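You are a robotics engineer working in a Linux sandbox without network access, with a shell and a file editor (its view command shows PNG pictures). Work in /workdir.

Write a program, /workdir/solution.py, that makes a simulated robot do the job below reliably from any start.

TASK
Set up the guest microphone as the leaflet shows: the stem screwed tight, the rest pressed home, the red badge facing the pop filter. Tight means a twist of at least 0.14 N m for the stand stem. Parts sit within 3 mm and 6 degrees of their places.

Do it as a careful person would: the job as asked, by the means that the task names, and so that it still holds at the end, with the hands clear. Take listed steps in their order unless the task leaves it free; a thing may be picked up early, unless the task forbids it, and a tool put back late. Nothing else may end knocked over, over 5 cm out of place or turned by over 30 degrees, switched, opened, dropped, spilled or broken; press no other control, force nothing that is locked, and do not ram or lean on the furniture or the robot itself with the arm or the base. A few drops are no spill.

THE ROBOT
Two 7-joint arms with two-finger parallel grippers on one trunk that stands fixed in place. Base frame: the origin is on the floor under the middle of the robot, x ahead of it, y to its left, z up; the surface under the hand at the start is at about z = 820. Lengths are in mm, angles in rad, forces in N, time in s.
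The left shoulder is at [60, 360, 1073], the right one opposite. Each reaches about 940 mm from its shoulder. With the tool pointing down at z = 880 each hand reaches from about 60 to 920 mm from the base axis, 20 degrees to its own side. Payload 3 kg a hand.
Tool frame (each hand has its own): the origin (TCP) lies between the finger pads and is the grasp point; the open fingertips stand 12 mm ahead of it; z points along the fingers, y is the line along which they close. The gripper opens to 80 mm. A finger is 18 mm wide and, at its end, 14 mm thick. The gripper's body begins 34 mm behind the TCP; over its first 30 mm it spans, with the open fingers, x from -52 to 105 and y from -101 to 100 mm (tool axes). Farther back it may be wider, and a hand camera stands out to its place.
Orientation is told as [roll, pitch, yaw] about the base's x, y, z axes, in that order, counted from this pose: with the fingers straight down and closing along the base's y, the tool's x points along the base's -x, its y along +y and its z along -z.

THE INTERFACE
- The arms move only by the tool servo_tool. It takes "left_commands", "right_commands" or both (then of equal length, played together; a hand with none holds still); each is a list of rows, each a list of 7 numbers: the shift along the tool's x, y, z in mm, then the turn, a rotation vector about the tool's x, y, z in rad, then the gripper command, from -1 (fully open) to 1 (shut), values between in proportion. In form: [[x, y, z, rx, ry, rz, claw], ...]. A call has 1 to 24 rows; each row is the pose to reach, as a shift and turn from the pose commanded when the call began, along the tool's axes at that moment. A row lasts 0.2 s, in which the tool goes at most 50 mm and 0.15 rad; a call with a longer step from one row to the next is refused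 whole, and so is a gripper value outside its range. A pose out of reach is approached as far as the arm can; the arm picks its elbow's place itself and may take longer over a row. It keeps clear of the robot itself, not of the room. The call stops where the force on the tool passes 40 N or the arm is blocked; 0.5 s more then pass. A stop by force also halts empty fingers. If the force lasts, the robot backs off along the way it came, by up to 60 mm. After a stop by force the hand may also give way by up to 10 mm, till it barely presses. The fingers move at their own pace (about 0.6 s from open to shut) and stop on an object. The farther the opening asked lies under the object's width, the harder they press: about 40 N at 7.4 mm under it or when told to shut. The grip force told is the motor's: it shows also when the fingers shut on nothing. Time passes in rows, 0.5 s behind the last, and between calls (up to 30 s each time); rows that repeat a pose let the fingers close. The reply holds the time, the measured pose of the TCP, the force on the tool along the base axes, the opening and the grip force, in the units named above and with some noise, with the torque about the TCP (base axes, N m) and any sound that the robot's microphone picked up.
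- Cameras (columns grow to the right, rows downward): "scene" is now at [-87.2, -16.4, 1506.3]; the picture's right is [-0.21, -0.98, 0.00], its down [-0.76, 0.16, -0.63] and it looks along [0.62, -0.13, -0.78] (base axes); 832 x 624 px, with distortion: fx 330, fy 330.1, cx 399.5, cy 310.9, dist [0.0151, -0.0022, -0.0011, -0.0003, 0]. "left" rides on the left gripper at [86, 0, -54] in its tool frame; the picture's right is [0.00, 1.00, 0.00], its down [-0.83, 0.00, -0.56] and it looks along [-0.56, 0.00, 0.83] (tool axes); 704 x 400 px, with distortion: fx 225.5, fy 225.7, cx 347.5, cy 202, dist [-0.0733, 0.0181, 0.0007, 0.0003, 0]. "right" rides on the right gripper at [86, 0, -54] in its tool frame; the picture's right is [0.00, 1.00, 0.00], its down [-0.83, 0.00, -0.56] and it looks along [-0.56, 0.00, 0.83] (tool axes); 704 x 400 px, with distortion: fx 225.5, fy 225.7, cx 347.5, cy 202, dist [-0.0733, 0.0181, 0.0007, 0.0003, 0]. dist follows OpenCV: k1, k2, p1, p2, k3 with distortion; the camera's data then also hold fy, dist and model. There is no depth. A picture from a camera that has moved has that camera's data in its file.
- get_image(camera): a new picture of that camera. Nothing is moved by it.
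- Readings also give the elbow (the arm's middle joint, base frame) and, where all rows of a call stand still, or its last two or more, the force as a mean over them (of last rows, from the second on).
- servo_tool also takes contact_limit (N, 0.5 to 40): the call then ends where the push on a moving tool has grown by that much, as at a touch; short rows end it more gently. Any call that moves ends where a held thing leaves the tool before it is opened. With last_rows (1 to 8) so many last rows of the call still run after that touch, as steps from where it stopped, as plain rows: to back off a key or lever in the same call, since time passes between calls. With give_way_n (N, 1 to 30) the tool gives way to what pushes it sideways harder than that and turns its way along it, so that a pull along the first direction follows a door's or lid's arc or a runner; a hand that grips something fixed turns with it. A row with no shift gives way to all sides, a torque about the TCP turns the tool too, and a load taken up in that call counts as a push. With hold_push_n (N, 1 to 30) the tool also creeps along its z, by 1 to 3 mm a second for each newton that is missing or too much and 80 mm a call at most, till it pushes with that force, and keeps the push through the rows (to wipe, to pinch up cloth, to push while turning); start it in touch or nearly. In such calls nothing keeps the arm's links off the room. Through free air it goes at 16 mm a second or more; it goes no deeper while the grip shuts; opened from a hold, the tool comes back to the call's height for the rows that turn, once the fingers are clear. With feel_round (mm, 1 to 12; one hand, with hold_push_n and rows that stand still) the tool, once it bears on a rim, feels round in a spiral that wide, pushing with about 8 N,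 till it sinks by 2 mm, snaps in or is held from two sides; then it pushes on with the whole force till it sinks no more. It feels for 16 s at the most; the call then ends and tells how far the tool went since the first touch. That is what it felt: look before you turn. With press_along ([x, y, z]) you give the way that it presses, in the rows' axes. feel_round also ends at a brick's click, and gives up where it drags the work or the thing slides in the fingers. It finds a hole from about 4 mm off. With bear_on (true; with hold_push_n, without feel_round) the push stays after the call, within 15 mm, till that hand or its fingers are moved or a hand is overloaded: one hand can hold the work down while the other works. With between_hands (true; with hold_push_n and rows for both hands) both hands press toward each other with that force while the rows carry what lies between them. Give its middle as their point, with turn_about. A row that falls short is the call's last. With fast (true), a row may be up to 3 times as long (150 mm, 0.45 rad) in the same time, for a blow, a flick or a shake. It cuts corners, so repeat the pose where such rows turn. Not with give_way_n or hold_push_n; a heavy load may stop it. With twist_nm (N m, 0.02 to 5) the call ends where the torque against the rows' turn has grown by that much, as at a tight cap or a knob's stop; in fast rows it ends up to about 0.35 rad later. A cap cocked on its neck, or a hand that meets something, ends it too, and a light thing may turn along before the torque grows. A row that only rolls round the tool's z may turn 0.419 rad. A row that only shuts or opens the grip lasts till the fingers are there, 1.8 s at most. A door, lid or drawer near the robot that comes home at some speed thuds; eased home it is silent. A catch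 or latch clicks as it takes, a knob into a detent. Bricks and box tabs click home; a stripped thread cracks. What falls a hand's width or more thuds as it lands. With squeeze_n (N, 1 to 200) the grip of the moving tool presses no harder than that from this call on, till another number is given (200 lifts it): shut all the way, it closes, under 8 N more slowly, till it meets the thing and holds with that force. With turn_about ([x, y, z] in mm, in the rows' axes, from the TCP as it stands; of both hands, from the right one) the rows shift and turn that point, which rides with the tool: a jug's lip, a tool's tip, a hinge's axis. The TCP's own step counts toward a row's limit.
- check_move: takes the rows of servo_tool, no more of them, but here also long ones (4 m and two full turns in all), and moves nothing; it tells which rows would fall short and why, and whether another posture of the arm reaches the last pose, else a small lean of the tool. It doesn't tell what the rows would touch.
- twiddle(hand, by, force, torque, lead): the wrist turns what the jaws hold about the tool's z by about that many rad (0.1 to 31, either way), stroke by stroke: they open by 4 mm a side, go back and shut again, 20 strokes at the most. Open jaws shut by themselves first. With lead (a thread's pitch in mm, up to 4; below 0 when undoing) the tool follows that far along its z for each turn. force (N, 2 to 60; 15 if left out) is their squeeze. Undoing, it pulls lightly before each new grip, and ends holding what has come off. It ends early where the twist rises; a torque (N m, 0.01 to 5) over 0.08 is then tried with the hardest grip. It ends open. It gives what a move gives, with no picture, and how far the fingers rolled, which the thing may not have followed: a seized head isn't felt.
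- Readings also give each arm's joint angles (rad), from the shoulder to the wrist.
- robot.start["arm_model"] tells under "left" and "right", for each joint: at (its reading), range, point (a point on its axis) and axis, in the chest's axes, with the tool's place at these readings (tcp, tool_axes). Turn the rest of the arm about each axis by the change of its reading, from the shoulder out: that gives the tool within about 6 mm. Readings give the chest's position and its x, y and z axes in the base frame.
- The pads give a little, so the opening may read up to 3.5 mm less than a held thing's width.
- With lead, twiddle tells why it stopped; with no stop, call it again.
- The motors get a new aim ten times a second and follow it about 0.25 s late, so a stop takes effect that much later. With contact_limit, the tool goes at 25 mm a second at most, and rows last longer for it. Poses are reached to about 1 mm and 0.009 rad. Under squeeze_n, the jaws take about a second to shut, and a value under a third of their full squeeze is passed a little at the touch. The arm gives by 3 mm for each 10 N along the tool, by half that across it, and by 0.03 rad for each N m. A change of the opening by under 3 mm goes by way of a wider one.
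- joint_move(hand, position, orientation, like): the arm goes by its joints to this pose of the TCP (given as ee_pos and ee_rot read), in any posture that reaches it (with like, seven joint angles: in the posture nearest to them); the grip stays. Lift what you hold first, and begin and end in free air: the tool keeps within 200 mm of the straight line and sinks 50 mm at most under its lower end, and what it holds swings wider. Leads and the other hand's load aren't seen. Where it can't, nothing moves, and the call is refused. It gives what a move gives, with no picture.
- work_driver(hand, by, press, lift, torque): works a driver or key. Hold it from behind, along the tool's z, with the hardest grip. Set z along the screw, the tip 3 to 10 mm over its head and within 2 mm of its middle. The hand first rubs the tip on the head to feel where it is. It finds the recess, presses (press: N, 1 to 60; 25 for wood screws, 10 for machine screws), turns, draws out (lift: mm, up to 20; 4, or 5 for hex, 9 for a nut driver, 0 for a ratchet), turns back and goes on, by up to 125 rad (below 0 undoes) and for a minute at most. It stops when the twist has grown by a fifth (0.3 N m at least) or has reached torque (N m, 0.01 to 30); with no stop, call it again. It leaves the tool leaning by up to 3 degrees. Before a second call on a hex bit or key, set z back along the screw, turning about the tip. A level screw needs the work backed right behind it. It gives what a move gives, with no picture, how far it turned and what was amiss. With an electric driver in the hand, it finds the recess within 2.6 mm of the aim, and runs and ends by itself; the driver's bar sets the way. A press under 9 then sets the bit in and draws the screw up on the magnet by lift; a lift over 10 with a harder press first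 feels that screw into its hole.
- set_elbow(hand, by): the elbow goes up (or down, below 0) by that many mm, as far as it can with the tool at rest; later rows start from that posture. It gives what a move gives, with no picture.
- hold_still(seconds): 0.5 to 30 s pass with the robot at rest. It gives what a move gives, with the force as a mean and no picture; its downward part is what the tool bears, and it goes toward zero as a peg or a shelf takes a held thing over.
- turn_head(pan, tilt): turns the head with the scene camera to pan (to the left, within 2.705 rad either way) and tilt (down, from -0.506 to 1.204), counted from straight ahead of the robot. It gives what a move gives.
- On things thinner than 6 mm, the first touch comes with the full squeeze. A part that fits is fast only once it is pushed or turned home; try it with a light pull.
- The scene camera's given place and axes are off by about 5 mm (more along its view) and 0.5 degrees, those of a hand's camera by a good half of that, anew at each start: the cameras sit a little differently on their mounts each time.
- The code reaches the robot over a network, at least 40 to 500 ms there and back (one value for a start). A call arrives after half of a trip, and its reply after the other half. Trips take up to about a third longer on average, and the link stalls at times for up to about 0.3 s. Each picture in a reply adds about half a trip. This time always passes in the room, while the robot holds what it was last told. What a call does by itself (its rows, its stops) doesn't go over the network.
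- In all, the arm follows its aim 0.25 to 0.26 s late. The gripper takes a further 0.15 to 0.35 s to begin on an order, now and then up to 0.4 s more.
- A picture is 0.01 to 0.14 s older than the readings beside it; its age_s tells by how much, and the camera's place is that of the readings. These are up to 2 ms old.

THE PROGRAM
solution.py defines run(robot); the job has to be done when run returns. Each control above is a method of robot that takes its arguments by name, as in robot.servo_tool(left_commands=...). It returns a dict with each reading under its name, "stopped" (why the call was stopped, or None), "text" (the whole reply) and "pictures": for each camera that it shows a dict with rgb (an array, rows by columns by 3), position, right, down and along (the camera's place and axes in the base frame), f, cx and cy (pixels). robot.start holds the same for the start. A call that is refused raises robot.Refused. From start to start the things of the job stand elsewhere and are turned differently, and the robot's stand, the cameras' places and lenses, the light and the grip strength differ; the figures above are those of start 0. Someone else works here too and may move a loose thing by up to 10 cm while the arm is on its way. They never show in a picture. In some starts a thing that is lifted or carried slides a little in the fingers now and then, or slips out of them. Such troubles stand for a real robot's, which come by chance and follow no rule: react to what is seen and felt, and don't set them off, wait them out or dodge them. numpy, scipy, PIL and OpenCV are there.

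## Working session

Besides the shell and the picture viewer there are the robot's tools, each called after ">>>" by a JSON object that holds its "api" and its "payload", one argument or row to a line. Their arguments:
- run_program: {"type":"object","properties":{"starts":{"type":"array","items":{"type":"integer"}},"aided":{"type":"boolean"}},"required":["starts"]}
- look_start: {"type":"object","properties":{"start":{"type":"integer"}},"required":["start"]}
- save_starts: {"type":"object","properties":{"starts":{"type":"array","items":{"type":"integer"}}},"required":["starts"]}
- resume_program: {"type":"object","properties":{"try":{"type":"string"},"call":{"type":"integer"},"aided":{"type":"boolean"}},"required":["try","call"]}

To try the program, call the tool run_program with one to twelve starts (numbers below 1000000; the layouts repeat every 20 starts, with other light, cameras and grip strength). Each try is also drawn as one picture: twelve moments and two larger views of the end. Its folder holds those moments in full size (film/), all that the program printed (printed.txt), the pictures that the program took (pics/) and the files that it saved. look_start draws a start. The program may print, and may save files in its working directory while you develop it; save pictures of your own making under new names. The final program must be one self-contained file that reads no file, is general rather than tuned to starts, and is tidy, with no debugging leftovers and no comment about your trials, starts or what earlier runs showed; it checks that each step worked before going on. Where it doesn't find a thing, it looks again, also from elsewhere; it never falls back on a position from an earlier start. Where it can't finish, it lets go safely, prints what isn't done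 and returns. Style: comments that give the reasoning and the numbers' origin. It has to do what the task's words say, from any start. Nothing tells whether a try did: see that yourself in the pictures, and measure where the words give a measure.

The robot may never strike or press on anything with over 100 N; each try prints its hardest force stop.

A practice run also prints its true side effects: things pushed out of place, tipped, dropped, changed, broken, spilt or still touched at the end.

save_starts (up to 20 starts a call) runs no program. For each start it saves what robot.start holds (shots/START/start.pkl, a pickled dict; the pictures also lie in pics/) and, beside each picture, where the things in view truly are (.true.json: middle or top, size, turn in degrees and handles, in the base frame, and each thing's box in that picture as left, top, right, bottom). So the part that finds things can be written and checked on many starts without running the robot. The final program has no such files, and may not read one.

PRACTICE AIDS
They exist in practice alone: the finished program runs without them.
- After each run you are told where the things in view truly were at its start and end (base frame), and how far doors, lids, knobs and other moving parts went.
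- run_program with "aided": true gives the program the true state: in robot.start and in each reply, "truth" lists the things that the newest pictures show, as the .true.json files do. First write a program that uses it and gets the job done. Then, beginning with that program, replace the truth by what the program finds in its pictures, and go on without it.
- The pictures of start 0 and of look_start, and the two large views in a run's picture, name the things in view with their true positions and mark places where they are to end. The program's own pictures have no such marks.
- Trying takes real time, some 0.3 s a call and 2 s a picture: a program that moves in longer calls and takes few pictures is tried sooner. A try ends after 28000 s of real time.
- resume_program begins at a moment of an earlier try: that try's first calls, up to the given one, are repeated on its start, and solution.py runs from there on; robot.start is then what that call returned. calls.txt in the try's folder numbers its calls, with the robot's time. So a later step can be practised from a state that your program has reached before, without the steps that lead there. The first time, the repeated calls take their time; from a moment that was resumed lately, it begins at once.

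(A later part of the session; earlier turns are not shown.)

```bash
cd /workdir && cat src/a_geometry.py src/c_arm.py
```

```text
"""Set up the guest microphone as its leaflet shows.

The stem is screwed on the foot's stud, the shock mount pressed on the stem, the
microphone seated in the mount with its badge toward the foot's side socket, the
foam hood pressed on the microphone and the pop filter pressed into the socket.

Parts are found by matching solid models against pictures from the hand cameras.
A held part is measured again just over its seat, because it may have slid.
Lengths are in mm, angles in rad, forces in N, all in the base frame unless said.
"""
import contextlib
import copy
import itertools
import math

import cv2
import numpy as np
from scipy.spatial import ConvexHull, cKDTree
from scipy.spatial.transform import Rotation

TABLE = 820.0                       # height of the work surface, as the task gives it
X, Y, Z = np.eye(3)
TOOL_DOWN = np.diag([-1.0, 1.0, -1.0])   # the tool's axes at roll = pitch = yaw = 0
ACROSS = np.array([Z, -Y, X]).T          # the tool's axes along a part's x, the camera toward its top


class Trouble(Exception):
    """A step went wrong in a way that a new look and a new attempt may mend."""


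class NoRoom(Trouble):
    """Neither hand can get round a part where it is."""


# ---------------------------------------------------------------------- geometry

def rot(vector):
    return Rotation.from_rotvec(vector).as_matrix()


def rotvec(matrix):
    return Rotation.from_matrix(matrix).as_rotvec()


def wrap(angle):
    return (angle + math.pi) % math.tau - math.pi


def by_score(entry):
    """Sort key for tuples that begin with a score."""
    return entry[0]


def azimuth(v):
    return math.atan2(v[1], v[0])


class Pose:
    """A place p and axes R (as columns). a @ b is b, given in a's frame."""

    def __init__(self, p=(0, 0, 0), R=np.eye(3)):
        self.p, self.R = np.array(p, float), R

    def __matmul__(self, other):
        return Pose(self.p + self.R @ other.p, self.R @ other.R)

    def __call__(self, points):
        return np.asarray(points) @ self.R.T + self.p

    def inverse(self):
        return Pose(-self.p @ self.R, self.R.T)

    def shifted(self, by):
        return Pose(self.p + by, self.R)

    def turned(self, by, about):
        """Turned by a rotation vector about a point."""
        return Pose(about, rot(by)) @ self.shifted(-about)

    @property
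    def tilt(self):
        return math.acos(np.clip(self.R[2, 2], -1, 1))


def pointing_down(p, yaw):
    return Pose(p, rot(Z * yaw) @ TOOL_DOWN)


def is_level(tool):
    """Whether a tool points less than about 35 degrees under the level."""
    return tool.tilt < 2.2


def hanging(tool):
    """A tool's pose after it has been swung to point down, about the line along which it closes."""
    return pointing_down(tool.p, azimuth(tool.R[:, 1]) - math.pi / 2)


def pitch(grasp):
    """How far under the level a tool points when the part that it holds is upright."""
    return math.atan2(-grasp.R[2, 2], grasp.R[0, 2])


def alike(a, b):
    """Whether two tool poses put the fingers in much the same place."""
    return math.dist(a.p, b.p) < 10 and np.linalg.norm(rotvec(a.R.T @ b.R)) < 0.4


def nearest(points, point):
    """The least distance between some points and another, seen from above."""
    return np.linalg.norm(points[:, :2] - point[:2], axis=1).min()


def box(x, y, z):
    return np.array([[a, b, c] for a in x for b in y for c in z], float)


def lathe(*profile):
    """Points on a solid of revolution about z, from its (radius, height) corners."""
    rings = [profile[0]]
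    for a, b in zip(profile, profile[1:]):
        rings += list(np.linspace(a, b, math.ceil(math.dist(a, b) / 15) + 1)[1:])
    turn = np.linspace(0, math.tau, 60, endpoint=False)
    return np.vstack([np.c_[r * np.cos(turn), r * np.sin(turn), 0 * turn + z] for r, z in rings])


# ------------------------------------------------------------------------- parts

class Part:
    """A rigid thing made of convex pieces, each with a colour. z is its own axis."""

    def __init__(self, name, pieces, details=(), rests=(), seat=None, entry=0, grip=0, width=0,
                 holds=(), symmetry=0, lathed=True):
        self.name = name
        self.pieces = [cloud for _, cloud in pieces]
        self.details = list(details)    # outlines that are seen in front of the part's own body
        self.rests = rests              # tilts of its axis at which it can rest on a table
        self.seat = seat                # where it belongs, in the foot's frame
        self.entry = entry              # how far over that seat it first meets the stand
        self.grip, self.width = grip, width     # height and width at which it is held for fitting
        self.holds = holds or [grip]    # heights of that width at which it is held to stand it up
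        self.symmetry = symmetry        # how many spins about its axis are right there; 0 for all
        self.lathed = lathed            # its outline is the same however it is spun
        self.pose = None                # None while its place is unknown
        self.cloud = np.vstack(self.pieces + self.details)[::3]
        self.middle = (self.cloud.min(0) + self.cloud.max(0)) / 2
        self.radii = np.ptp(self.cloud, axis=0)[[2, 2, 1]] / 2      # its levers about its own axes
        self.planes = [np.unique(ConvexHull(cloud).equations.round(4), axis=0) for cloud in self.pieces]

        # Probes for the colour match: well inside each coloured piece, and in the air round the part.
        random, inside = np.random.default_rng(0), []
        for cloud, planes in zip(self.pieces, self.planes):
            trial = random.uniform(cloud.min(0), cloud.max(0), (300, 3))
            inside.append(trial[(trial @ planes[:, :3].T + planes[:, 3]).max(1) < -1.5][:50])
        self.core = [(colour, probes) for (colour, _), probes in zip(pieces, inside) if colour]
        self.body = np.vstack([probes[:40 if colour else 15] for (colour, _), probes in zip(pieces, inside)])
        trial = random.uniform(self.cloud.min(0) - 14, self.cloud.max(0) + 14, (3000, 3))
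        self.shell = trial[np.abs(self.distance(trial) - 9) < 5]

    def distance(self, points):
        """Roughly how far points, given in the part's frame, lie outside it."""
        return np.min([(points @ planes[:, :3].T + planes[:, 3]).max(-1) for planes in self.planes], 0)

    @property
    def centre(self):
        return self.pose(self.middle)

    def can_be_stood(self, slant):
        """Whether a tool that holds it at this slant can stand it up, or tip it over if upside down.

        A level wrist meets the table with its TCP 55 mm over it. A broad part bears the short drop
        from there; the slender stem would topple, so it takes a tool that slants down.
        """
        least = -1.5 if self.pose.tilt > 2.5 else -0.2 if self.width > 30 else 0.12
        return self.lathed and least < slant < 1.6

    def misspin(self, spin):
        """How far a spin about its axis is from one that is right for its seat."""
        return abs(wrap(spin * self.symmetry)) / max(self.symmetry, 1)


SOCKET = np.array([56.0, 0, 0])     # the foot's x axis points at its side socket


def make_parts():
    """The kit, measured from pictures: the foot, then the parts in the leaflet's order."""
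    flat = math.pi / 2
    disc = lathe((40, -7), (40, 7)) @ rot(Y * flat).T + Z * 168
    return [
        Part("foot", [("dark", lathe((72, 0), (72, 10.2), (67.3, 14), (15, 18)))],
             details=[lathe((9, 14), (9, 50)) + SOCKET, lathe((5.4, 50)) + SOCKET],
             rests=[0], lathed=False),
        Part("stem", [(None, lathe((12.4, 0), (12.4, 46.8))),
                      ("steel", lathe((9, 46.8), (9, 58))),
                      ("steel", lathe((6.1, 58), (6.1, 68.7), (4.6, 71)))],
             rests=[0, flat], seat=Pose(Z * 26), entry=10, grip=38, width=24.5, holds=[42]),
        # On its side the mount rests on its ring and either its neck or its cup.
        Part("shock mount", [(None, lathe((13.8, 0), (13.8, 17.2))),
                             ("black", lathe((21.9, 17.2), (21.9, 50))),
                             (None, lathe((28.7, 31), (28.7, 39)))],
             rests=[0, flat - 0.45, flat + 0.55, math.pi],
             seat=Pose(Z * 84), entry=13, grip=36, width=56.3),
        Part("microphone", [("beige", lathe((18, 0), (18, 75.3))),
                            (None, lathe((21.4, 75.3), (21.4, 78.3))),
                            ("steel", lathe((18.2, 78.3), (18.2, 122.3), (14.5, 127.5)))],
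             rests=[0, flat], seat=Pose(Z * 104), entry=30, grip=100, width=36,
             holds=[100, 50], symmetry=1),
        Part("foam hood", [("orange", lathe((27.2, 0), (27.2, 50.4), (23.8, 58.2), (15.9, 62)))],
             rests=[0, flat, math.pi], seat=Pose(Z * 182.5), entry=50, grip=38, width=54,
             holds=[38, 23]),
        # Peg, handle, rod and disc; the disc's normal is the part's x axis.
        Part("pop filter", [(None, lathe((4.5, 0), (4.5, 20))),
                            ("dark", lathe((6.35, 20), (6.35, 72))),
                            (None, lathe((3, 72), (3, 129))),
                            ("dark", disc)],
             rests=[flat], seat=Pose(SOCKET + Z * 30), entry=20, grip=48, width=12.6,
             symmetry=2, lathed=False),
    ]


# -------------------------------------------------------------------------- arms

class Arm:
    """One arm with its gripper and its camera. It keeps the latest readings."""

    ROLL = 2.45     # how far the last joint may be from the middle of its range, with a reserve

    def __init__(self, robot, name):
        self.robot, self.name = robot, name
        self.side = 1 if name == "left" else -1
        self.shoulder = np.array([60.0, 360 * self.side, 1073])
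        # High up on its own side: clear of the kit, the other arm and the scene camera's view.
        self.rest = pointing_down([380, 380 * self.side, 1140], 0)
        self.claw = -1.0
        self.part = self.grasp = None       # what it holds, and that part's pose in the tool frame
        self.read(robot.start)
        self.camera = self.pose.inverse() @ camera_pose(robot.start["pictures"][name])

    def read(self, reply):
        turn = Rotation.from_euler("xyz", reply[f"{self.name}_ee_rot"]).as_matrix()
        self.pose = Pose(reply[f"{self.name}_ee_pos"], turn @ TOOL_DOWN)
        self.width = reply[f"{self.name}_grip_width"]
        self.squeeze = reply[f"{self.name}_gripper_force"]
        self.elbow = np.array(reply[f"{self.name}_elbow"])
        self.joints = reply[f"{self.name}_joint angles"]
        self.wrist = self.joints[6] + math.pi / 4       # counted from the middle of its range
        if self.part:
            self.part.pose = self.pose @ self.grasp
        return reply

    def spare_reach(self, pose):
        """The wrist lies 210 mm behind the TCP and gets about 800 mm from the shoulder."""
        return 803 - np.linalg.norm(pose(-210 * Z) - self.shoulder)

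    def easy_yaw(self, point):
        """The yaw at which the last joint is in the middle of its range, with the tool down."""
        return azimuth(point - self.shoulder) - self.side * math.pi / 4

    def turn_to(self, goal):
        """The lean and the roll that lead to a pose, and where they leave the last joint."""
        turn = self.pose.R.T @ goal.R
        roll = math.atan2(turn[1, 0] - turn[0, 1], turn[0, 0] + turn[1, 1])
        lean = rotvec(turn @ rot(-Z * roll))
        sweep = azimuth(goal.p - self.shoulder) - azimuth(self.pose.p - self.shoulder)
        ways = [roll, roll - math.tau, roll + math.tau] if abs(roll) > 0.5 else [roll]
        roll = min(ways, key=lambda way: abs(self.wrist - self.side * (way + sweep)))
        return lean, roll, self.wrist - self.side * (roll + sweep)

    def path(self, start, goal, step):
        """Poses on a straight line from a point to a goal, turning evenly from the present axes."""
        lean, roll, _ = self.turn_to(goal)
        count = math.ceil(max(1, math.dist(start, goal.p) / step, math.hypot(*lean, roll) / 0.14))
        return [Pose(start + (goal.p - start) * t, self.pose.R @ rot(lean * t) @ rot(Z * roll * t))
                for t in np.arange(1, count + 1) / count]

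    def rows(self, poses):
        steps = [self.pose.inverse() @ pose for pose in poses]
        return {f"{self.name}_commands": [[*map(float, [*s.p, *rotvec(s.R)]), self.claw] for s in steps]}

    def servo(self, poses, **options):
        reply = self.read(self.robot.servo_tool(**self.rows(poses), **options))
        # The pads give, so the opening may read 3.5 mm under a held thing's width.
        if self.part and (self.squeeze < 5 or abs(self.width - self.part.width) > 3.6):
            raise Trouble(f"the {self.part.name} is not firmly in the fingers")
        return reply

    def advance(self, goal, step, **options):
        """Go straight toward a pose; the last reply tells whether something stopped the tool."""
        for _ in range(10):
            poses = self.path(self.pose.p, goal, step)
            reply = self.servo(poses[:20], **options)
            if reply["stopped"] or len(poses) <= 20:
                break
        return reply

    def move(self, goal, step=40, **options):
        reply = self.advance(goal, step, **options)
        if reply["stopped"] or math.dist(self.pose.p, goal.p) > 30:
            raise Trouble(f"the {self.name} hand was stopped on its way")

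    def settle(self, goal):
        """Take out the millimetre or so by which a move misses its goal."""
        for _ in range(3):
            miss, turn = goal.p - self.pose.p, rotvec(goal.R @ self.pose.R.T)
            if np.linalg.norm(miss) < 0.6 and np.linalg.norm(turn) < 0.006:
                return
            # Tiny steps tend to overshoot, so they are made a little short.
            self.move(goal if np.linalg.norm(miss) > 2 else goal.shifted(-0.4 * miss), 10, contact_limit=12)
        if math.dist(self.pose.p, goal.p) > 3:
            raise Trouble(f"the {self.name} hand does not reach its goal")

    def raise_elbow(self):
        """An elbow that has swung aside stays there, and would bring the forearm down on the kit."""
        span = self.pose(-210 * Z) - self.shoulder
        if abs(np.cross(span, self.elbow - self.shoulder)[2]) > 110 * math.hypot(*span[:2]):
            self.read(self.robot.set_elbow(hand=self.name, by=300))

    def press(self, force, rows, **options):
        """Push straight down; the tool creeps till it bears with that force."""
        down = [float(c) for c in -self.pose.R[2]]
        return self.servo([self.pose] * rows, hold_push_n=force, press_along=down, **options)

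    def open(self, width):
        """Set the jaws' opening; 0 shuts them."""
        self.part = None
        self.claw = float(1 - min(width, 80) / 40)
        self.servo([self.pose])

    def take(self, part):
        """Shut the jaws on a part, which they centre between them."""
        self.open(0)
        grasp = self.pose.inverse() @ part.pose
        self.part, self.grasp = part, grasp.shifted(-Y * grasp(Z * part.grip)[1])

    def look(self, helped=None):
        return View(self.robot.get_image(camera=self.name)["pictures"][self.name], self, helped)
```

```bash
cd /workdir && cat src/d_bench.py
```

```text
# --------------------------------------------------------------------- the bench

# How far a part's pose may be off (three shifts, three turns), by what carries the part.
ON_TABLE = np.array([6, 6, 0.1, 0.0003, 0.0003, 0.15])
ANYHOW = np.array([4, 4, 4, 0.1, 0.1, 0.15])
IN_SEAT = np.array([0.02, 0.02, 4, 0.0003, 0.0003, 0.15])
UNMOVED = np.array([0.1, 0.1, 0.02, 0.0003, 0.0003, 0.001])
IN_HAND = np.array([1, 1, 2, 0.015, 0.015, 0.1])

# The gripper's body within the bounds that the task gives: the crosswise housing, the narrower
# camera mount, and the wrist behind them.
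HAND = [box((-33, 33), (-102, 102), (-110, -34)), box((-52, 106), (-40, 40), (-110, -34)),
        box((-55, 55), (-55, 55), (-300, -110))]

# The jug and the mug left of the guest's place, with their handles, as cylinders 8 mm oversize:
# x and y from the foot, radius, height. Glass shows too poorly for them to be mapped each time.
CROCKERY = np.vstack([lathe((r, 30), (r, top), (0, top))[::3] + (x, y, 0) for x, y, r, top in (
    (160, 417, 72, 218), (160, 335, 34, 218), (-21, 485, 47, 103), (-75, 485, 30, 103))])


class Bench:
    """What is known of the work place: where the parts are, and where the hands have room."""

    def __init__(self):
        self.parts = make_parts()
        self.foot = self.parts[0]
        self.home = []              # the parts that are fitted
        self.low, self.high = [-2000] * 2, [2000] * 2       # the table's x and y, up to the leaflet
        self.before = self.latest = []      # pictures of the whole kit: before this step, and the latest
        self.calibrated = False     # the hand cameras are calibrated once, on the whole kit

    @property
    def known(self):
        return [part for part in self.parts if part.pose]

    def seat(self, part, spin=0.0, height=0.0):
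        """A part's pose in its seat, or at a height over it."""
        return self.foot.pose @ part.seat @ Pose(Z * height, rot(Z * spin))

    def offset(self, part):
        """A part's pose counted from its seat."""
        return self.seat(part).inverse() @ part.pose

    def in_seat(self, part):
        """Whether a part has entered its seat, though it need not be home."""
        offset = self.offset(part)
        return math.hypot(*offset.p[:2]) < 4 and offset.p[2] < part.entry - 2 and offset.tilt < 0.1

    def gap(self, part):
        """How far a part is from the nearest other one; below 0 where they overlap."""
        points = part.pose(part.cloud)
        return min(other.distance(other.pose.inverse()(points)).min()
                   for other in self.known if other is not part)

    def height(self, part):
        """How far a part's lowest point is over the table."""
        return part.pose(part.cloud)[:, 2].min() - TABLE

    def possible(self, part):
        """Whether a part could be at rest as its pose has it. What is on the stand may sink in."""
        if math.hypot(*self.offset(part).p[:2]) < 15 and -3 < self.offset(part).p[2] < part.entry + 8:
            return True
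        overhang = np.clip(part.centre[:2], self.low, self.high) - part.centre[:2]
        return np.abs(overhang).max() < 15 and -3.5 < min(self.gap(part), self.height(part)) < 4

    def slack(self, part):
        """How a part's pose may be off, by whether the table, its seat or something else bears it."""
        if part is self.foot:
            return ON_TABLE
        if self.in_seat(part):
            return IN_SEAT
        rests = abs(self.height(part)) < 3 and min(abs(part.pose.tilt - tilt) for tilt in part.rests) < 0.04
        return ON_TABLE if rests and self.gap(part) > 0 else ANYHOW

    def refit(self, parts, views, reaches=(8, 5, 3, 2, 1), calibrate=False, slack=None):
        """Refine the poses of parts. What is fitted goes along with the foot."""
        refine({part: self.slack(part) if slack is None else slack for part in parts},
               views, self.known, reaches, calibrate and not self.calibrated)
        for part in self.home:
            part.pose = self.seat(part)

    def rate(self, part, pose, views):
        """How well the pictures bear out a pose, and that pose refined.

        Right poses have 55 to 90 % of their outline on edges, wrong ones mostly under 45 %; they
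        also show the part's colours on half of its body or more. A pose is tried as it would
        rest and then, at a handicap, as it might lean on something.
        """
        part.pose, fits = pose, []
        for slack in (self.slack(part), ANYHOW):
            reaches = (3, 2, 1) if slack is ANYHOW and not fits else (12, 8, 5, 3, 2, 1)
            refine({part: slack}, views, self.known, reaches)
            likely = self.possible(part) and presence(part, views) > 0.2
            fit = support(part, views, self.known) * likely - 0.06 * (slack is ANYHOW)
            fits.append((fit, part.pose))
            if fit > 0.66 or 0 <= fit < 0.15:
                break
        return max(fits, key=by_score)

    def choose(self, part, poses, views, either_way=False):
        """Give a part the best of some poses, or None. either_way also tries that one end for end."""
        best = 0.47, None
        for pose in poses:
            best = max(best, self.rate(part, pose, views), key=by_score)
            if best[0] > 0.66:
                break
        if either_way and best[1]:
            flipped = best[1] @ Pose().turned(X * math.pi, part.middle)
            best = max(best, self.rate(part, flipped, views), key=by_score)
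        part.pose = best[1]

    def find_foot(self, views):
        """Find the foot and its socket, and calibrate the hand cameras on it."""
        foot, near = self.foot, self.foot.pose.p[:2]
        space = Space(views, near - 150, near + 150, 32)
        for pose in space.search(foot, 0, [], 3):
            foot.pose = Pose(pose.p, foot.pose.R)
            self.refit([foot], views, (12, 8, 5, 3), calibrate=True)
            fits = []
            for foot.pose in [foot.pose @ Pose(R=rot(Z * spin)) for spin in np.radians(range(0, 360, 3))]:
                fits.append((support(foot, views, self.known), foot.pose))
            foot.pose = max(fits, key=by_score)[1]
            self.refit([foot], views, (4, 2, 1, 1), calibrate=True)
            if support(foot, views, self.known) > 0.5:
                return
        foot.pose = None
        raise Trouble("the foot was not found")

    def guesses(self, part, space, changes, count):
        """Poses that a lost part may have: upright, tumbled anyhow, or lying on the table."""
        others = [other for other in self.known if other is not part]
        if not part.rests[0]:
            yield from space.search(part, 0, others, count)
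        if changes:
            for part.pose in Space(changes, self.low, self.high, 300).search_fallen(part, others, 2 * count):
                refine({part: ANYHOW}, changes, others, (12, 8, 5, 5, 3, 3))
                yield part.pose
        for tilt in filter(None, part.rests):
            yield from space.search(part, tilt, others, count)

    def find_parts(self, views):
        """Find the loose parts: where they were, or elsewhere."""
        centre = self.foot.pose.p[:2]
        space = Space(views, centre - (200, 350), centre + (180, 430), 144)
        if not self.latest:
            self.low, self.high = space.bare(centre)
        changes = [view.since(before) for view, before in zip(views, self.before)
                   if math.dist(view.tool.p, before.tool.p) < 15]
        loose = [part for part in self.parts[1:] if part not in self.home]
        for part in loose:
            # The part whose turn it is may have dropped into its seat.
            seated = [self.seat(part, 0, share * part.entry) for share in (0, 0.5, 1) if part is loose[0]]
            self.choose(part, [part.pose] * bool(part.pose) + seated, views)
        # The cameras are calibrated on what is found, which may bring out the rest at a second try.
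        for count in (5, 14):
            # Plain, bulky things go first, so that they are not taken for the small shiny stem.
            for part in sorted(loose, key=lambda part: -part.width):
                if not part.pose:
                    self.choose(part, self.guesses(part, space, changes, count), views, bool(changes))
            if not self.calibrated:
                self.refit(self.known, views, (4, 2, 1, 1), calibrate=True)
        self.calibrated |= len(self.known) > 4

    def clearance(self, arm, pose, ignore=None, loaded=True):
        """The least gap between the hand at a pose, with what it holds, and everything else."""
        things = np.vstack([part.pose(part.cloud) for part in self.known if part not in (arm.part, ignore)]
                           + [CROCKERY + self.foot.pose.p])
        jaw = (opening(ignore) if ignore else arm.width) / 2
        boxes = HAND + [box((-12, 12), (side * jaw, side * (jaw + thick)), along)       # pads and shanks
                        for side in (1, -1) for thick, along in ((16, (-12, 13)), (32, (-34, -12)))]
        local, gaps = pose.inverse()(things), []
        for corners in boxes:
            outside = np.abs(local - corners.mean(0)) - np.ptp(corners, axis=0) / 2
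            gaps.append((np.linalg.norm(outside.clip(0), axis=1) + outside.max(1).clip(None, 0)).min())
        points = pose(np.vstack(HAND))
        if arm.part and loaded:
            load = (pose @ arm.grasp)(arm.part.cloud)
            # It may slide down by about 12 mm on the way.
            gaps.append(cKDTree(things).query(np.vstack([load, load - 12 * Z]))[0].min())
            points = np.vstack([points, load])
        # The leaflet leans back by 28 degrees, and from z = 1280 up a shelf overhangs it.
        x, _, z = points.T
        wall = np.where(z > 1280, self.high[0] + 15, self.high[0] - 12 + (z - TABLE) / 2)
        return min(*gaps, (wall - x).min(), z.min() - TABLE)

    def room(self, part, point):
        """How far, seen from above, a point is from all other parts."""
        return min(nearest(other.pose(other.cloud), point) for other in self.known if other is not part)

    def make_room(self, arm, pose):
        """The nearest pose, higher up or closer to the arm, that has room and is within reach."""
        for _ in range(40):
            if arm.spare_reach(pose) < 15:
                inward = (arm.shoulder - pose.p) * (1, 1, 0)
                pose = pose.shifted(10 * inward / np.linalg.norm(inward))
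            elif self.clearance(arm, pose) < 20:
                pose = pose.shifted((-3, 0, 10))
        return pose

    def merit(self, arm, pose, ignore=None):
        """The hand's clearance at a pose, up to 20 mm, less whatever the arm lacks to get there."""
        shortfall = (min(0, arm.spare_reach(pose.shifted(Z * 60)))
                     + min(0, 270 + pose.p[1] * arm.side)       # farther over, it meets the parked arm
                     + 100 * min(0, arm.ROLL - abs(arm.turn_to(pose)[2])))
        return min(self.clearance(arm, pose, ignore, loaded=False), 20) + 3 * shortfall

    def ease(self, arm, pose, ignore=None):
        """A pose's merit, with a bonus for a hand camera that looks ahead, where the arm is at ease."""
        return self.merit(arm, pose, ignore) + 8 * (pose @ arm.camera).R[0, 2]

    def route(self, arm, goal):
        """Up, across and down: the lowest way that keeps 15 mm from everything, or else the widest."""
        # A hand that starts or ends in a tight spot is only asked not to get into a tighter one.
        best = min(2, self.clearance(arm, arm.pose), max(-8, self.clearance(arm, goal))) - 2, None
        for up, down in sorted(itertools.product(range(0, 300, 20), repeat=2), key=lambda rise: (
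                max(arm.pose.p[2] + rise[0], goal.p[2] + rise[1]) + 0.2 * sum(rise))):
            start, end, least = arm.pose.shifted(Z * up), goal.shifted(Z * down), 15
            for pose in [start, end] + arm.path(start.p, end, 20):
                least = min(least, self.clearance(arm, pose), max(14 + arm.spare_reach(pose) / 5, 1)
                            if arm.spare_reach(pose) < 0 else 15)
                if least <= best[0]:
                    break
            else:
                best = least, [start] * (up > 0) + [end] + [goal] * (down > 0)
                if least == 15:
                    break
        if not best[1]:
            raise Trouble(f"no free way for the {arm.name} hand")
        return best[1]


def opening(part):
    """The jaws' opening for going round a part."""
    return part.width + 22
```

```bash
cd /workdir && cat src/e_job.py
```

```text
# ----------------------------------------------------------------------- the job

class Job:
    """The leaflet's steps, and the looking and handling that they take."""

    def __init__(self, robot):
        self.robot, self.bench = robot, Bench()
        self.left, self.right = self.arms = Arm(robot, "left"), Arm(robot, "right")
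        self.foot, self.stem, self.mount, self.mic, self.hood, self.filter = self.bench.parts
        self.failed = []        # arms and tool poses with which a part was not reached
        self.origin = None      # the tool's pose when it took hold of the part now in hand

    # Getting about and looking.

    def other(self, arm):
        return self.right if arm is self.left else self.left

    def travel(self, arm, goal):
        """Go to a pose round everything known, with the other hand out of the way."""
        if goal is not arm.rest:
            self.park(self.other(arm))
        # A level tool is swung up and down beside the stand, on the arm's own side. Doing nothing
        # else meanwhile keeps the wrist and the shoulder from flipping over.
        stops = [goal]
        if is_level(goal) != is_level(arm.pose):
            level = goal if is_level(goal) else arm.pose
            level = Pose((self.foot.pose.p[0] - 70, (self.foot.pose.p[1] + 190) * arm.side, 1000), level.R)
            swing = [self.bench.make_room(arm, pose) for pose in (hanging(level), level)]
            stops = swing[::1 if is_level(goal) else -1] + stops
        for stop in stops:
            for pose in self.bench.route(arm, stop) if self.foot.pose else [stop]:
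                arm.move(pose)
                arm.raise_elbow()

    def park(self, arm):
        if math.dist(arm.pose.p, arm.rest.p) > 10:
            self.travel(arm, arm.rest)

    def untwist(self, arm):
        """Bring an arm back to its plain posture if the upper arm has rolled over.

        By the arm's model the upper arm stands upright at this spot, 550 mm from the shoulder, so
        it turns back about its own axis and the hand does not swing out.
        """
        if abs(arm.joints[2]) > 1:
            self.travel(arm, pointing_down([380, -90 * arm.side, 1180], 0))
            with contextlib.suppress(self.robot.Refused):
                arm.read(self.robot.joint_move(hand=arm.name, position=arm.pose.p.tolist(),
                                               orientation=[0, 0, 0], like=[0.95, 0, 0, 1.8, 0, 1.3, 0.95]))
            self.park(arm)

    def look_from(self, arm, pose):
        self.travel(arm, self.bench.make_room(arm, pose))
        return arm.look()

    def look_round(self, arm, part, bearing):
        """A picture of a part on or near the stand from outside and above, 50 degrees down."""
        point = (self.foot if part is self.filter else part).pose.p * (1, 1, 0)
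        point += 50 * np.array([math.cos(bearing), math.sin(bearing), 0])
        return self.look_from(arm, pointing_down(point + Z * (part.pose(part.cloud)[:, 2].max() + 35),
                                                 bearing - math.pi))

    def survey(self, attempt):
        """Find the kit afresh, from three places with each hand. Further attempts use other places."""
        bench = self.bench
        for arm in self.arms:
            self.park(arm)
            arm.open(80)
        for arm in self.arms:
            self.untwist(arm)
        if not self.foot.pose:
            if attempt:
                self.robot.turn_head(pan=0.25 * math.sin(2 * attempt), tilt=0.8)
            views = [View(self.robot.get_image(camera="scene")["pictures"]["scene"])]
            views += [arm.look() for arm in self.arms if attempt % 2]
            pose = Space(views, (250, -500), (950, 500), 32).search(self.foot, 0, [], 1)[0]
            self.foot.pose = Pose(pose.p, rot(Z * math.pi))
        # The left hand's x and y from the foot, its z and its yaw; the right hand mirrors them.
        # Once the stand grows, the cameras keep farther from it.
        near = [(-60, 0, 1070, 0.25), (-10, 10, 990, -1.4)]
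        far = [(-115, 30, 1070, 0.25), (-10, 120, 1000, -1.4)]
        spots = [(-50, 200, 1090, -1.0)] + (far if bench.home else near)
        centre = self.foot.pose.p * (1, 1, 0) + Y * 40 * math.sin(2 * attempt)
        twist = 0.4 * math.sin(attempt)
        places = [(arm, pointing_down(centre + (x, y * arm.side, z), yaw * arm.side + twist))
                  for arm in self.arms for x, y, z, yaw in spots]
        if bench.before and attempt % 2 == 0:       # the same places as before show what has changed
            places = [(view.arm, view.tool) for view in bench.before]
        views = [self.look_from(*place) for place in places]
        bench.find_foot(views)
        bench.find_parts(views)
        for part in bench.parts:
            if not part.pose:
                raise Trouble(f"the {part.name} was not found")
        bench.before, bench.latest = bench.before or views, views

    def check_foot(self, views):
        """Make sure that the foot has stayed put, unless the hand or its load hides it."""
        self.bench.refit([self.foot], views, (2, 1), slack=UNMOVED)
        if 0 < support(self.foot, views, self.bench.known) < 0.22:
            raise Trouble("the foot is not where it was")

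    def track(self, part, views):
        """Update a part from close pictures; the last must show that it is still there."""
        if self.bench.in_seat(part):
            return self.check_foot(views)
        # One close picture tells little of depth, which only the table otherwise fixes.
        self.bench.refit([part], views + self.bench.latest * (self.bench.slack(part) is ANYHOW))
        # Outline and colour match add up to over 1 where the part is, and to under 0.6 where it
        # was. A part that is just being moved still has the colour, but not the outline.
        outline = support(part, views[-1:], self.bench.known)
        if 0 < outline < 0.33 or outline + presence(part, views[-1:]) < 0.75:
            raise Trouble(f"the {part.name} is not where it was")

    def find_badge(self, views):
        """Spin the microphone's frame so that its x axis points at the badge, if that shows."""
        angle = badge_angle(self.mic, views)
        if angle is not None:
            self.mic.pose = self.mic.pose @ Pose(R=rot(Z * angle))
        return angle is not None

    # Taking a part.

    def proper_grasps(self, part):
        """Tool poses, in the part's frame, from which a part can be fitted."""
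        if part is self.filter:
            # Across the handle, camera toward the disc; 8 mm short, so that the tips clear the table.
            return [Pose(R=rot(Z * spin)) @ Pose((-8, 0, part.grip), ACROSS)
                    for spin in np.radians(range(0, 360, 10)) if part.misspin(spin) < 0.4]
        if part.pose.tilt > 0.6:
            return []
        return [pointing_down(Z * part.grip, yaw) for yaw in np.radians(range(0, 360, 6))]

    def makeshift_grasps(self, part):
        """Grasps across a part's axis from all round, for one that has fallen or stands badly."""
        tips = box((-10, 10), np.array([-1, 1]) * (opening(part) / 2 + 14), [12])
        for height, spin, lean, roll in itertools.product(
                part.holds, range(0, 360, 10), range(-90, 91, 10), (0, 180)):
            turn = Rotation.from_euler("ZYZ", (spin, lean + 90, roll + 180), degrees=True)
            grasp = Pose(Z * height, turn.as_matrix())
            tool = part.pose @ grasp
            if not is_level(tool):
                # The tool may stay a little short, so that the tips clear the table and the palm,
                # which lies 34 mm behind the TCP, clears the part.
                x, _, z = grasp.inverse()(part.cloud).T
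                short = max(0, (tool(tips)[:, 2].min() - TABLE - 3) / tool.R[2, 2], -31 - z[x > -55].min())
                if short < 9:
                    yield grasp @ Pose(-Z * short)

    def standoff(self, part, grasp):
        """A grasp drawn back till the fingertips are 25 mm short of the part."""
        return grasp @ Pose(Z * (grasp.inverse()(part.cloud)[:, 2].min() - 38))

    def choose_grasp(self, part):
        """The arm and the grasp that serve best, and whether the part can be fitted from it."""
        bench = self.bench
        for proper, grasps in ((True, self.proper_grasps), (False, self.makeshift_grasps)):
            # The guest's place is right of the robot's middle. That suits the right arm from above, and
            # the left arm with the tool level (a wrist locks when it points ahead on its own side).
            usual, options = self.right if proper and part.lathed else self.left, []
            for arm, grasp in itertools.product(self.arms, grasps(part)):
                tool = part.pose @ grasp
                score = min(bench.merit(arm, pose, part)
                            for pose in (tool, part.pose @ self.standoff(part, grasp)))
                # The hand's model is some 6 mm oversize.
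                if score < -6 or any(alike(tool, pose) for hand, pose in self.failed if hand is arm):
                    continue
                # The bonuses count as mm of room; the second is for a camera that looks ahead.
                score += 10 * (arm is usual) + 8 * (tool @ arm.camera).R[0, 2]
                if not proper:      # jaws level, and a slant from which the part can be stood up
                    slant = pitch(grasp.inverse())
                    score += 15 * (part.can_be_stood(slant) + math.cos(slant - 0.5)) - 20 * abs(tool.R[2, 1])
                elif part is self.filter:       # square to the disc
                    score -= 30 * abs(grasp.R[1, 2])
                elif part is self.mic:          # the badge fixes the hand's yaw at the seat
                    score += 2 * bench.ease(arm, bench.seat(part) @ grasp, part)
                options.append((score, arm, grasp, proper))
            if options:
                return max(options, key=by_score)[1:]
        raise NoRoom(f"the hands have no room at the {part.name}")

    def seek_badge(self, arm):
        """Find the badge from up to three sides, 120 degrees apart; a picture takes in 140 degrees."""
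        for turn in (0, -2.1, 2.1):
            view = self.look_round(arm, self.mic, arm.easy_yaw(self.mic.pose.p) + math.pi + turn)
            self.track(self.mic, [view])
            if self.find_badge([view]):
                return True
        # The side next to the leaflet cannot be seen well, so that is where it will be.
        self.mic.pose = Pose(self.mic.pose.p)
        return False

    def pick(self, part):
        """Take hold of a part. Returns the arm, and whether the part can be fitted from that hold."""
        arm, grasp, proper = self.choose_grasp(part)
        blind = False
        if part is self.mic and proper:
            blind = not self.seek_badge(arm)
            arm, grasp, proper = self.choose_grasp(part)
        self.failed.append((arm, part.pose @ grasp))        # till the fingers are round the part
        arm.open(opening(part))
        # Stop short of the part and look; look again before shutting.
        self.travel(arm, part.pose @ self.standoff(part, grasp))
        views = [arm.look()]
        self.track(part, views)
        arm.settle(part.pose @ self.standoff(part, grasp))
        touched = arm.advance(part.pose @ grasp, 5, contact_limit=5)["stopped"]
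        if math.dist(arm.pose.p, (part.pose @ grasp).p) > 7:
            raise Trouble(f"the fingers do not get round the {part.name}")
        views.append(arm.look())
        self.track(part, views)
        arm.settle(arm.pose @ Pose(-Z) if touched else part.pose @ grasp)
        if blind and not self.find_badge(views):
            proper = False      # it is first stood where it can be seen from all sides
        self.failed.pop()
        self.origin = arm.pose
        arm.take(part)
        return arm, proper

    def move_aside(self, part):
        """Make room at a part by setting the nearest loose one down elsewhere."""
        gaps = [(nearest(other.pose(other.cloud), part.centre), other)
                for other in self.bench.parts[len(self.bench.home) + 2:]]
        gap, other = min(gaps, key=by_score, default=(math.inf, None))
        if gap > 115:       # the gripper's body reaches about 105 mm from the TCP
            raise Trouble(f"the hands have no room at the {part.name}")
        self.put_down(self.pick(other)[0], away_from=part)

    def put_down(self, arm, away_from=None):
        """Set the held part on a free spot: upright if the hold allows it, or else as it lay."""
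        part, bench, slant = arm.part, self.bench, pitch(arm.grasp)
        if part.can_be_stood(slant):
            # At the table's edge, where a level hand has room behind the part.
            swing = Pose(R=rot(Y * (math.pi / 2 - max(slant, 0))))
            tools, depths = [pointing_down((0, 0, 0), math.pi + 0.3 * arm.side) @ swing], [60]
        else:
            tools, depths = [Pose(R=rot(Z * turn) @ arm.pose.R) for turn in np.arange(0, 6, 0.5)], (100, 150)
        options = []
        for tool, x, y in itertools.product(tools, depths, range(-220, 261, 20)):
            # Down till the part touches; if the hand would touch first, the part drops the last bit.
            load = tool @ arm.grasp
            height = TABLE - min(load(part.cloud)[:, 2].min() + 3, tool(np.vstack(HAND))[:, 2].min() - 4)
            centre = np.array([bench.low[0] + x, self.foot.pose.p[1] + y, 0])
            spot = tool.shifted(centre - load(part.middle) * (1, 1, 0) + Z * height)
            if away_from and nearest((spot @ arm.grasp)(part.cloud), away_from.centre) < 130:
                continue
            # A hand that points ahead would fold the arm against the trunk on its own side, and
            # meet the parked hand far over on the other.
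            if spot.R[0, 2] < 0.3 or -140 < spot.p[1] * arm.side < 90:
                # Lying across the table, a round part cannot roll off it.
                options.append((bench.merit(arm, spot.shifted(Z * 16)) + min(bench.room(part, centre), 80) / 2
                                + 15 * abs(load.R[0, 2]) - abs(y) / 50, spot))
        if not options:
            raise Trouble(f"there is no free spot for the {part.name}")
        spot = max(options, key=by_score)[1]
        arm.move(arm.pose.shifted(Z * 25))
        self.travel(arm, spot.shifted(Z * 25))
        arm.advance(spot, 3, contact_limit=3)
        if math.dist(arm.pose.p, spot.p) > 15:
            raise Trouble(f"the {part.name} does not come down on the table")
        self.withdraw(arm, part)

    # Fitting it.

    def measure_held(self, arm):
        """See how the part lies in the fingers now. Returns the pictures if they show that."""
        part, bench = arm.part, self.bench
        views = [arm.look()] + ([self.other(arm).look(arm)] if is_level(arm.pose) else [])
        # A part slides downward: now, or (the filter) toward the fingertips while it lay flat.
        fits = []
        for down, out in itertools.product(range(-4, 28, 4), (0, 4) if is_level(arm.pose) else [0]):
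            part.pose = (arm.pose @ arm.grasp.shifted(Z * out)).shifted(-Z * down)
            refine({part: IN_HAND}, views, bench.known, (3, 2, 1, 1))
            fits.append((support(part, views, bench.known) - 0.004 * (abs(down) + out), part.pose))
        fit, part.pose = max(fits, key=by_score)
        if fit < 0.4:
            part.pose = arm.pose @ arm.grasp
            return None
        if part is self.mic:
            self.find_badge(views)
        arm.grasp = arm.pose.inverse() @ part.pose
        # The pads are about 20 mm long, so a part that has slid by over 16 mm is barely held.
        if arm.grasp(Z * part.grip)[2] > 16:
            raise Trouble(f"the {part.name} has slid in the fingers")
        return views

    def line_up(self, arm, spin):
        """Bring the held part to 6 mm over its seat's mouth, by sight."""
        for _ in range(3):
            views = self.measure_held(arm)
            if not views:
                raise Trouble(f"the {arm.part.name} has shifted in the fingers")
            self.check_foot(views)
            goal = self.bench.seat(arm.part, spin, arm.part.entry + 6)
            miss = goal.inverse() @ arm.part.pose
            arm.settle(goal @ arm.grasp.inverse())
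            if math.hypot(*miss.p[:2]) < 1 and abs(miss.p[2]) < 3:
                return

    def carry(self, arm):
        """Lift the held part and bring it over its seat. Returns its spin there."""
        part, bench = arm.part, self.bench
        seated = math.hypot(*bench.offset(part).p[:2]) < 10
        arm.move(arm.pose.shifted(Z * (25 + seated * max(0, part.entry - bench.offset(part).p[2]))))
        self.measure_held(arm)
        spin = max(np.radians(range(0, 360, 5)), key=lambda spin: (
            bench.ease(arm, bench.seat(part, spin) @ arm.grasp.inverse()) - 200 * part.misspin(spin)))
        goal = bench.seat(part, spin, part.entry + 30) @ arm.grasp.inverse()
        if part is self.stem:
            goal = pointing_down(goal.p, self.sector(arm, 2.0)[0])
            spin = azimuth((bench.seat(part).inverse() @ goal @ arm.grasp).R[:, 0])
        self.travel(arm, goal)
        if is_level(goal):
            # The holding hand's camera cannot judge depth, so the other one watches from the side.
            helper, foot = self.other(arm), self.foot.pose.p
            view = pointing_down(foot + (-25, 130 * helper.side, 230),
                                 arm.side * (math.pi / 2 + 0.15)) @ Pose(R=rot(-Y * 0.6))
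            for pose in bench.route(helper, view):
                helper.move(pose)
        return spin

    def lower(self, arm):
        """Go down till the held part touches. Returns how far over its seat it is."""
        height = self.bench.offset(arm.part).p[2]
        arm.advance(arm.pose.shifted(-Z * (height + 3)), 3, contact_limit=4)
        return self.bench.offset(arm.part).p[2]

    def press_home(self, arm):
        """Push the held part home. Returns whether it went in."""
        part, bench = arm.part, self.bench
        self.lower(arm)
        arm.press(10, 12)
        if bench.offset(part).p[2] > part.entry / 2:
            self.measure_held(arm)      # it may be home after all, having slid
        if bench.offset(part).p[2] > part.entry / 2:
            arm.press(10, 3, feel_round=4)
        return bench.offset(part).p[2] < part.entry / 2

    def sector(self, arm, longest):
        """The first yaw and the length of a clockwise stroke round the stud that has room."""
        point = self.bench.seat(self.stem)(Z * self.stem.grip)
        yaws = arm.easy_yaw(point) + np.linspace(arm.ROLL, -arm.ROLL, 50)       # 0.1 rad apart
        room = np.array([min(self.bench.clearance(arm, pointing_down(point, yaw), loaded=False,
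                                                  ignore=self.stem), 15) for yaw in yaws])
        # 4 mm of room are worth 1 rad of stroke, and the wrist is best kept near its middle.
        first, last = max(((a, b) for a in range(50) for b in range(a + 11, 50) if b - a <= 10 * longest),
                          key=lambda ends: room[ends[0]:ends[1] + 1].min() + 0.4 * (ends[1] - ends[0])
                          - 0.01 * abs(sum(ends) - 49))
        return yaws[first], yaws[first] - yaws[last]

    def start_thread(self, arm, feel):
        """Turn the stem on by part of a turn, under a light push."""
        # On the stud's rim it stands 11 mm over its seat, on the thread 7 mm. Turning lets it
        # slide off the rim; feeling round is the second choice, since it may drag the foot.
        if self.lower(arm) > 9.5 and feel:
            arm.press(8, 3, feel_round=4)
        axis, length = self.stem.pose.p, self.sector(arm, 2.0)[1]
        arm.servo([arm.pose.turned(-Z * angle, axis) for angle in np.arange(0.14, length, 0.14)],
                  hold_push_n=6, press_along=[float(c) for c in -arm.pose.R[2]])

    def screw(self, arm):
        """Screw the stem down to 0.22 N m: half as much again as is asked.

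        Told to turn by 3 rad, the wrist makes strokes of 1.05 rad from where it stands. The thread
        has a pitch of 1.5 mm and takes four turns.
        """
        stem, bench = self.stem, self.bench
        arm.open(stem.width + 14)
        for turned in range(0, 60, 3):
            place = Pose(Z * (stem.grip + max(0, 5 - 1.5 * turned / math.tau)))
            yaw = self.sector(arm, 1.3)[0] - 0.1
            arm.move(pointing_down((bench.seat(stem) @ place).p, yaw))
            if turned % 6 == 0:
                bench.refit([self.foot], [arm.look()])
            arm.settle(pointing_down((bench.seat(stem) @ place).p, yaw))
            reply = arm.read(self.robot.twiddle(hand=arm.name, by=3.0, force=20, torque=0.22, lead=1.5))
            if "rose to the torque asked" in reply["text"]:
                stem.pose = bench.seat(stem)
                return
            if "nothing" in reply["text"]:
                break
        raise Trouble("the stem does not screw on")

    def withdraw(self, arm, part):
        """Open and draw back along the fingers till they are clear of a part."""
        arm.open(opening(part))
        depth = -arm.pose.inverse()(part.pose(part.cloud))[:, 2].min()
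        arm.move(arm.pose @ Pose(-Z * (depth + 35)))

    def inspect(self, part):
        """Whether two pictures show the part well inside the task's 3 mm and 6 degrees."""
        bench, front = self.bench, azimuth(self.foot.pose.R[:, 0])
        views = [self.look_round(self.right, part, front + aside) for aside in (0.6, -0.6)]
        bench.refit([self.foot], views)
        bench.choose(part, [bench.seat(part, azimuth(bench.offset(part).R[:, 0])), part.pose], views)
        if not part.pose:
            raise Trouble(f"the {part.name} is not on its seat")
        if part is self.mic and not self.find_badge(views):
            part.pose = bench.seat(part, math.pi)
        offset = bench.offset(part)
        return (np.linalg.norm(offset.p) < 2.5 and offset.tilt < 0.06
                and part.misspin(azimuth(offset.R[:, 0])) < 0.07)

    def insert(self, arm):
        """Carry the held part to its seat and put it in."""
        part, spin = arm.part, self.carry(arm)
        for again in range(3):
            self.line_up(arm, spin)
            if part is self.stem:
                self.start_thread(arm, again)
            elif self.press_home(arm):
                return
            # A part that has taken hold resists a light pull: the limit counts from the push of
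            # about 6 N, and the foot weighs 10 N. Otherwise the pull lifts it for another try.
            if arm.advance(arm.pose.shifted(Z * 16), 1, contact_limit=9)["stopped"]:
                return
            arm.move(self.bench.seat(part, spin, part.entry + 10) @ arm.grasp.inverse())
        raise Trouble(f"the {part.name} does not go in")

    def fit(self, part):
        """One attempt at a step of the leaflet. Returns whether the part is home."""
        bench = self.bench
        try:
            arm, proper = self.pick(part)
        except NoRoom:
            self.move_aside(part)
            return False
        if not proper:
            self.put_down(arm)
            return False
        # A part that has dropped into its seat the right way round need only be pushed or turned home.
        if not bench.in_seat(part) or part.misspin(azimuth(bench.offset(part).R[:, 0])) > 0.05:
            self.insert(arm)
        elif part is not self.stem:
            arm.press(10, 16)
        if part is self.stem:
            self.screw(arm)
        self.withdraw(arm, part)
        return self.inspect(part)

    def let_go(self):
        """Put back what is still held, open, and draw back from whatever has dropped."""
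        for arm in self.arms:
            part, way = arm.part, []
            if part and arm.squeeze > 5 and arm.width > 4:
                # It may hang lower than it did, so it is set down by touch.
                with contextlib.suppress(Trouble):
                    way = self.bench.route(arm, self.origin.shifted(Z * 40))
            arm.part = None
            if way and not any(arm.advance(pose, 25, contact_limit=10)["stopped"] for pose in way):
                arm.advance(self.origin, 4, contact_limit=4)
            if part or self.bench.clearance(arm, arm.pose) < 15:
                arm.open(max(arm.width + 14, opening(part or self.stem)))
                arm.advance(arm.pose @ Pose(-Z * 70), 20)
            if part:
                # Till it is found again, the hands keep clear of it where it would stand highest.
                part.pose = self.bench.seat(part, 0, part.entry)

    def work(self):
        """The leaflet's steps in their order. Each attempt begins with a new look at the kit."""
        for part in self.bench.parts[1:]:
            self.bench.before, looks = [], 0
            for _ in range(12):
                try:
                    looks += 1
                    self.survey(looks - 1)
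                    looks = 0
                    if self.fit(part):
                        self.bench.home.append(part)
                        break
                except (Trouble, self.robot.Refused) as trouble:
                    print(f"Trying again: {trouble}.")
                    self.let_go()
            else:
                return


def run(robot):
    job = Job(robot)
    job.work()
    for arm in job.arms:
        try:
            job.park(arm)
        except (Trouble, robot.Refused) as trouble:
            print(f"The {arm.name} hand stays where it is: {trouble}.")
    missing = [part.name for part in job.bench.parts[1:] if part not in job.bench.home]
    print("Not fitted: " + ", ".join(missing) + "." if missing else "The microphone is set up.")
```

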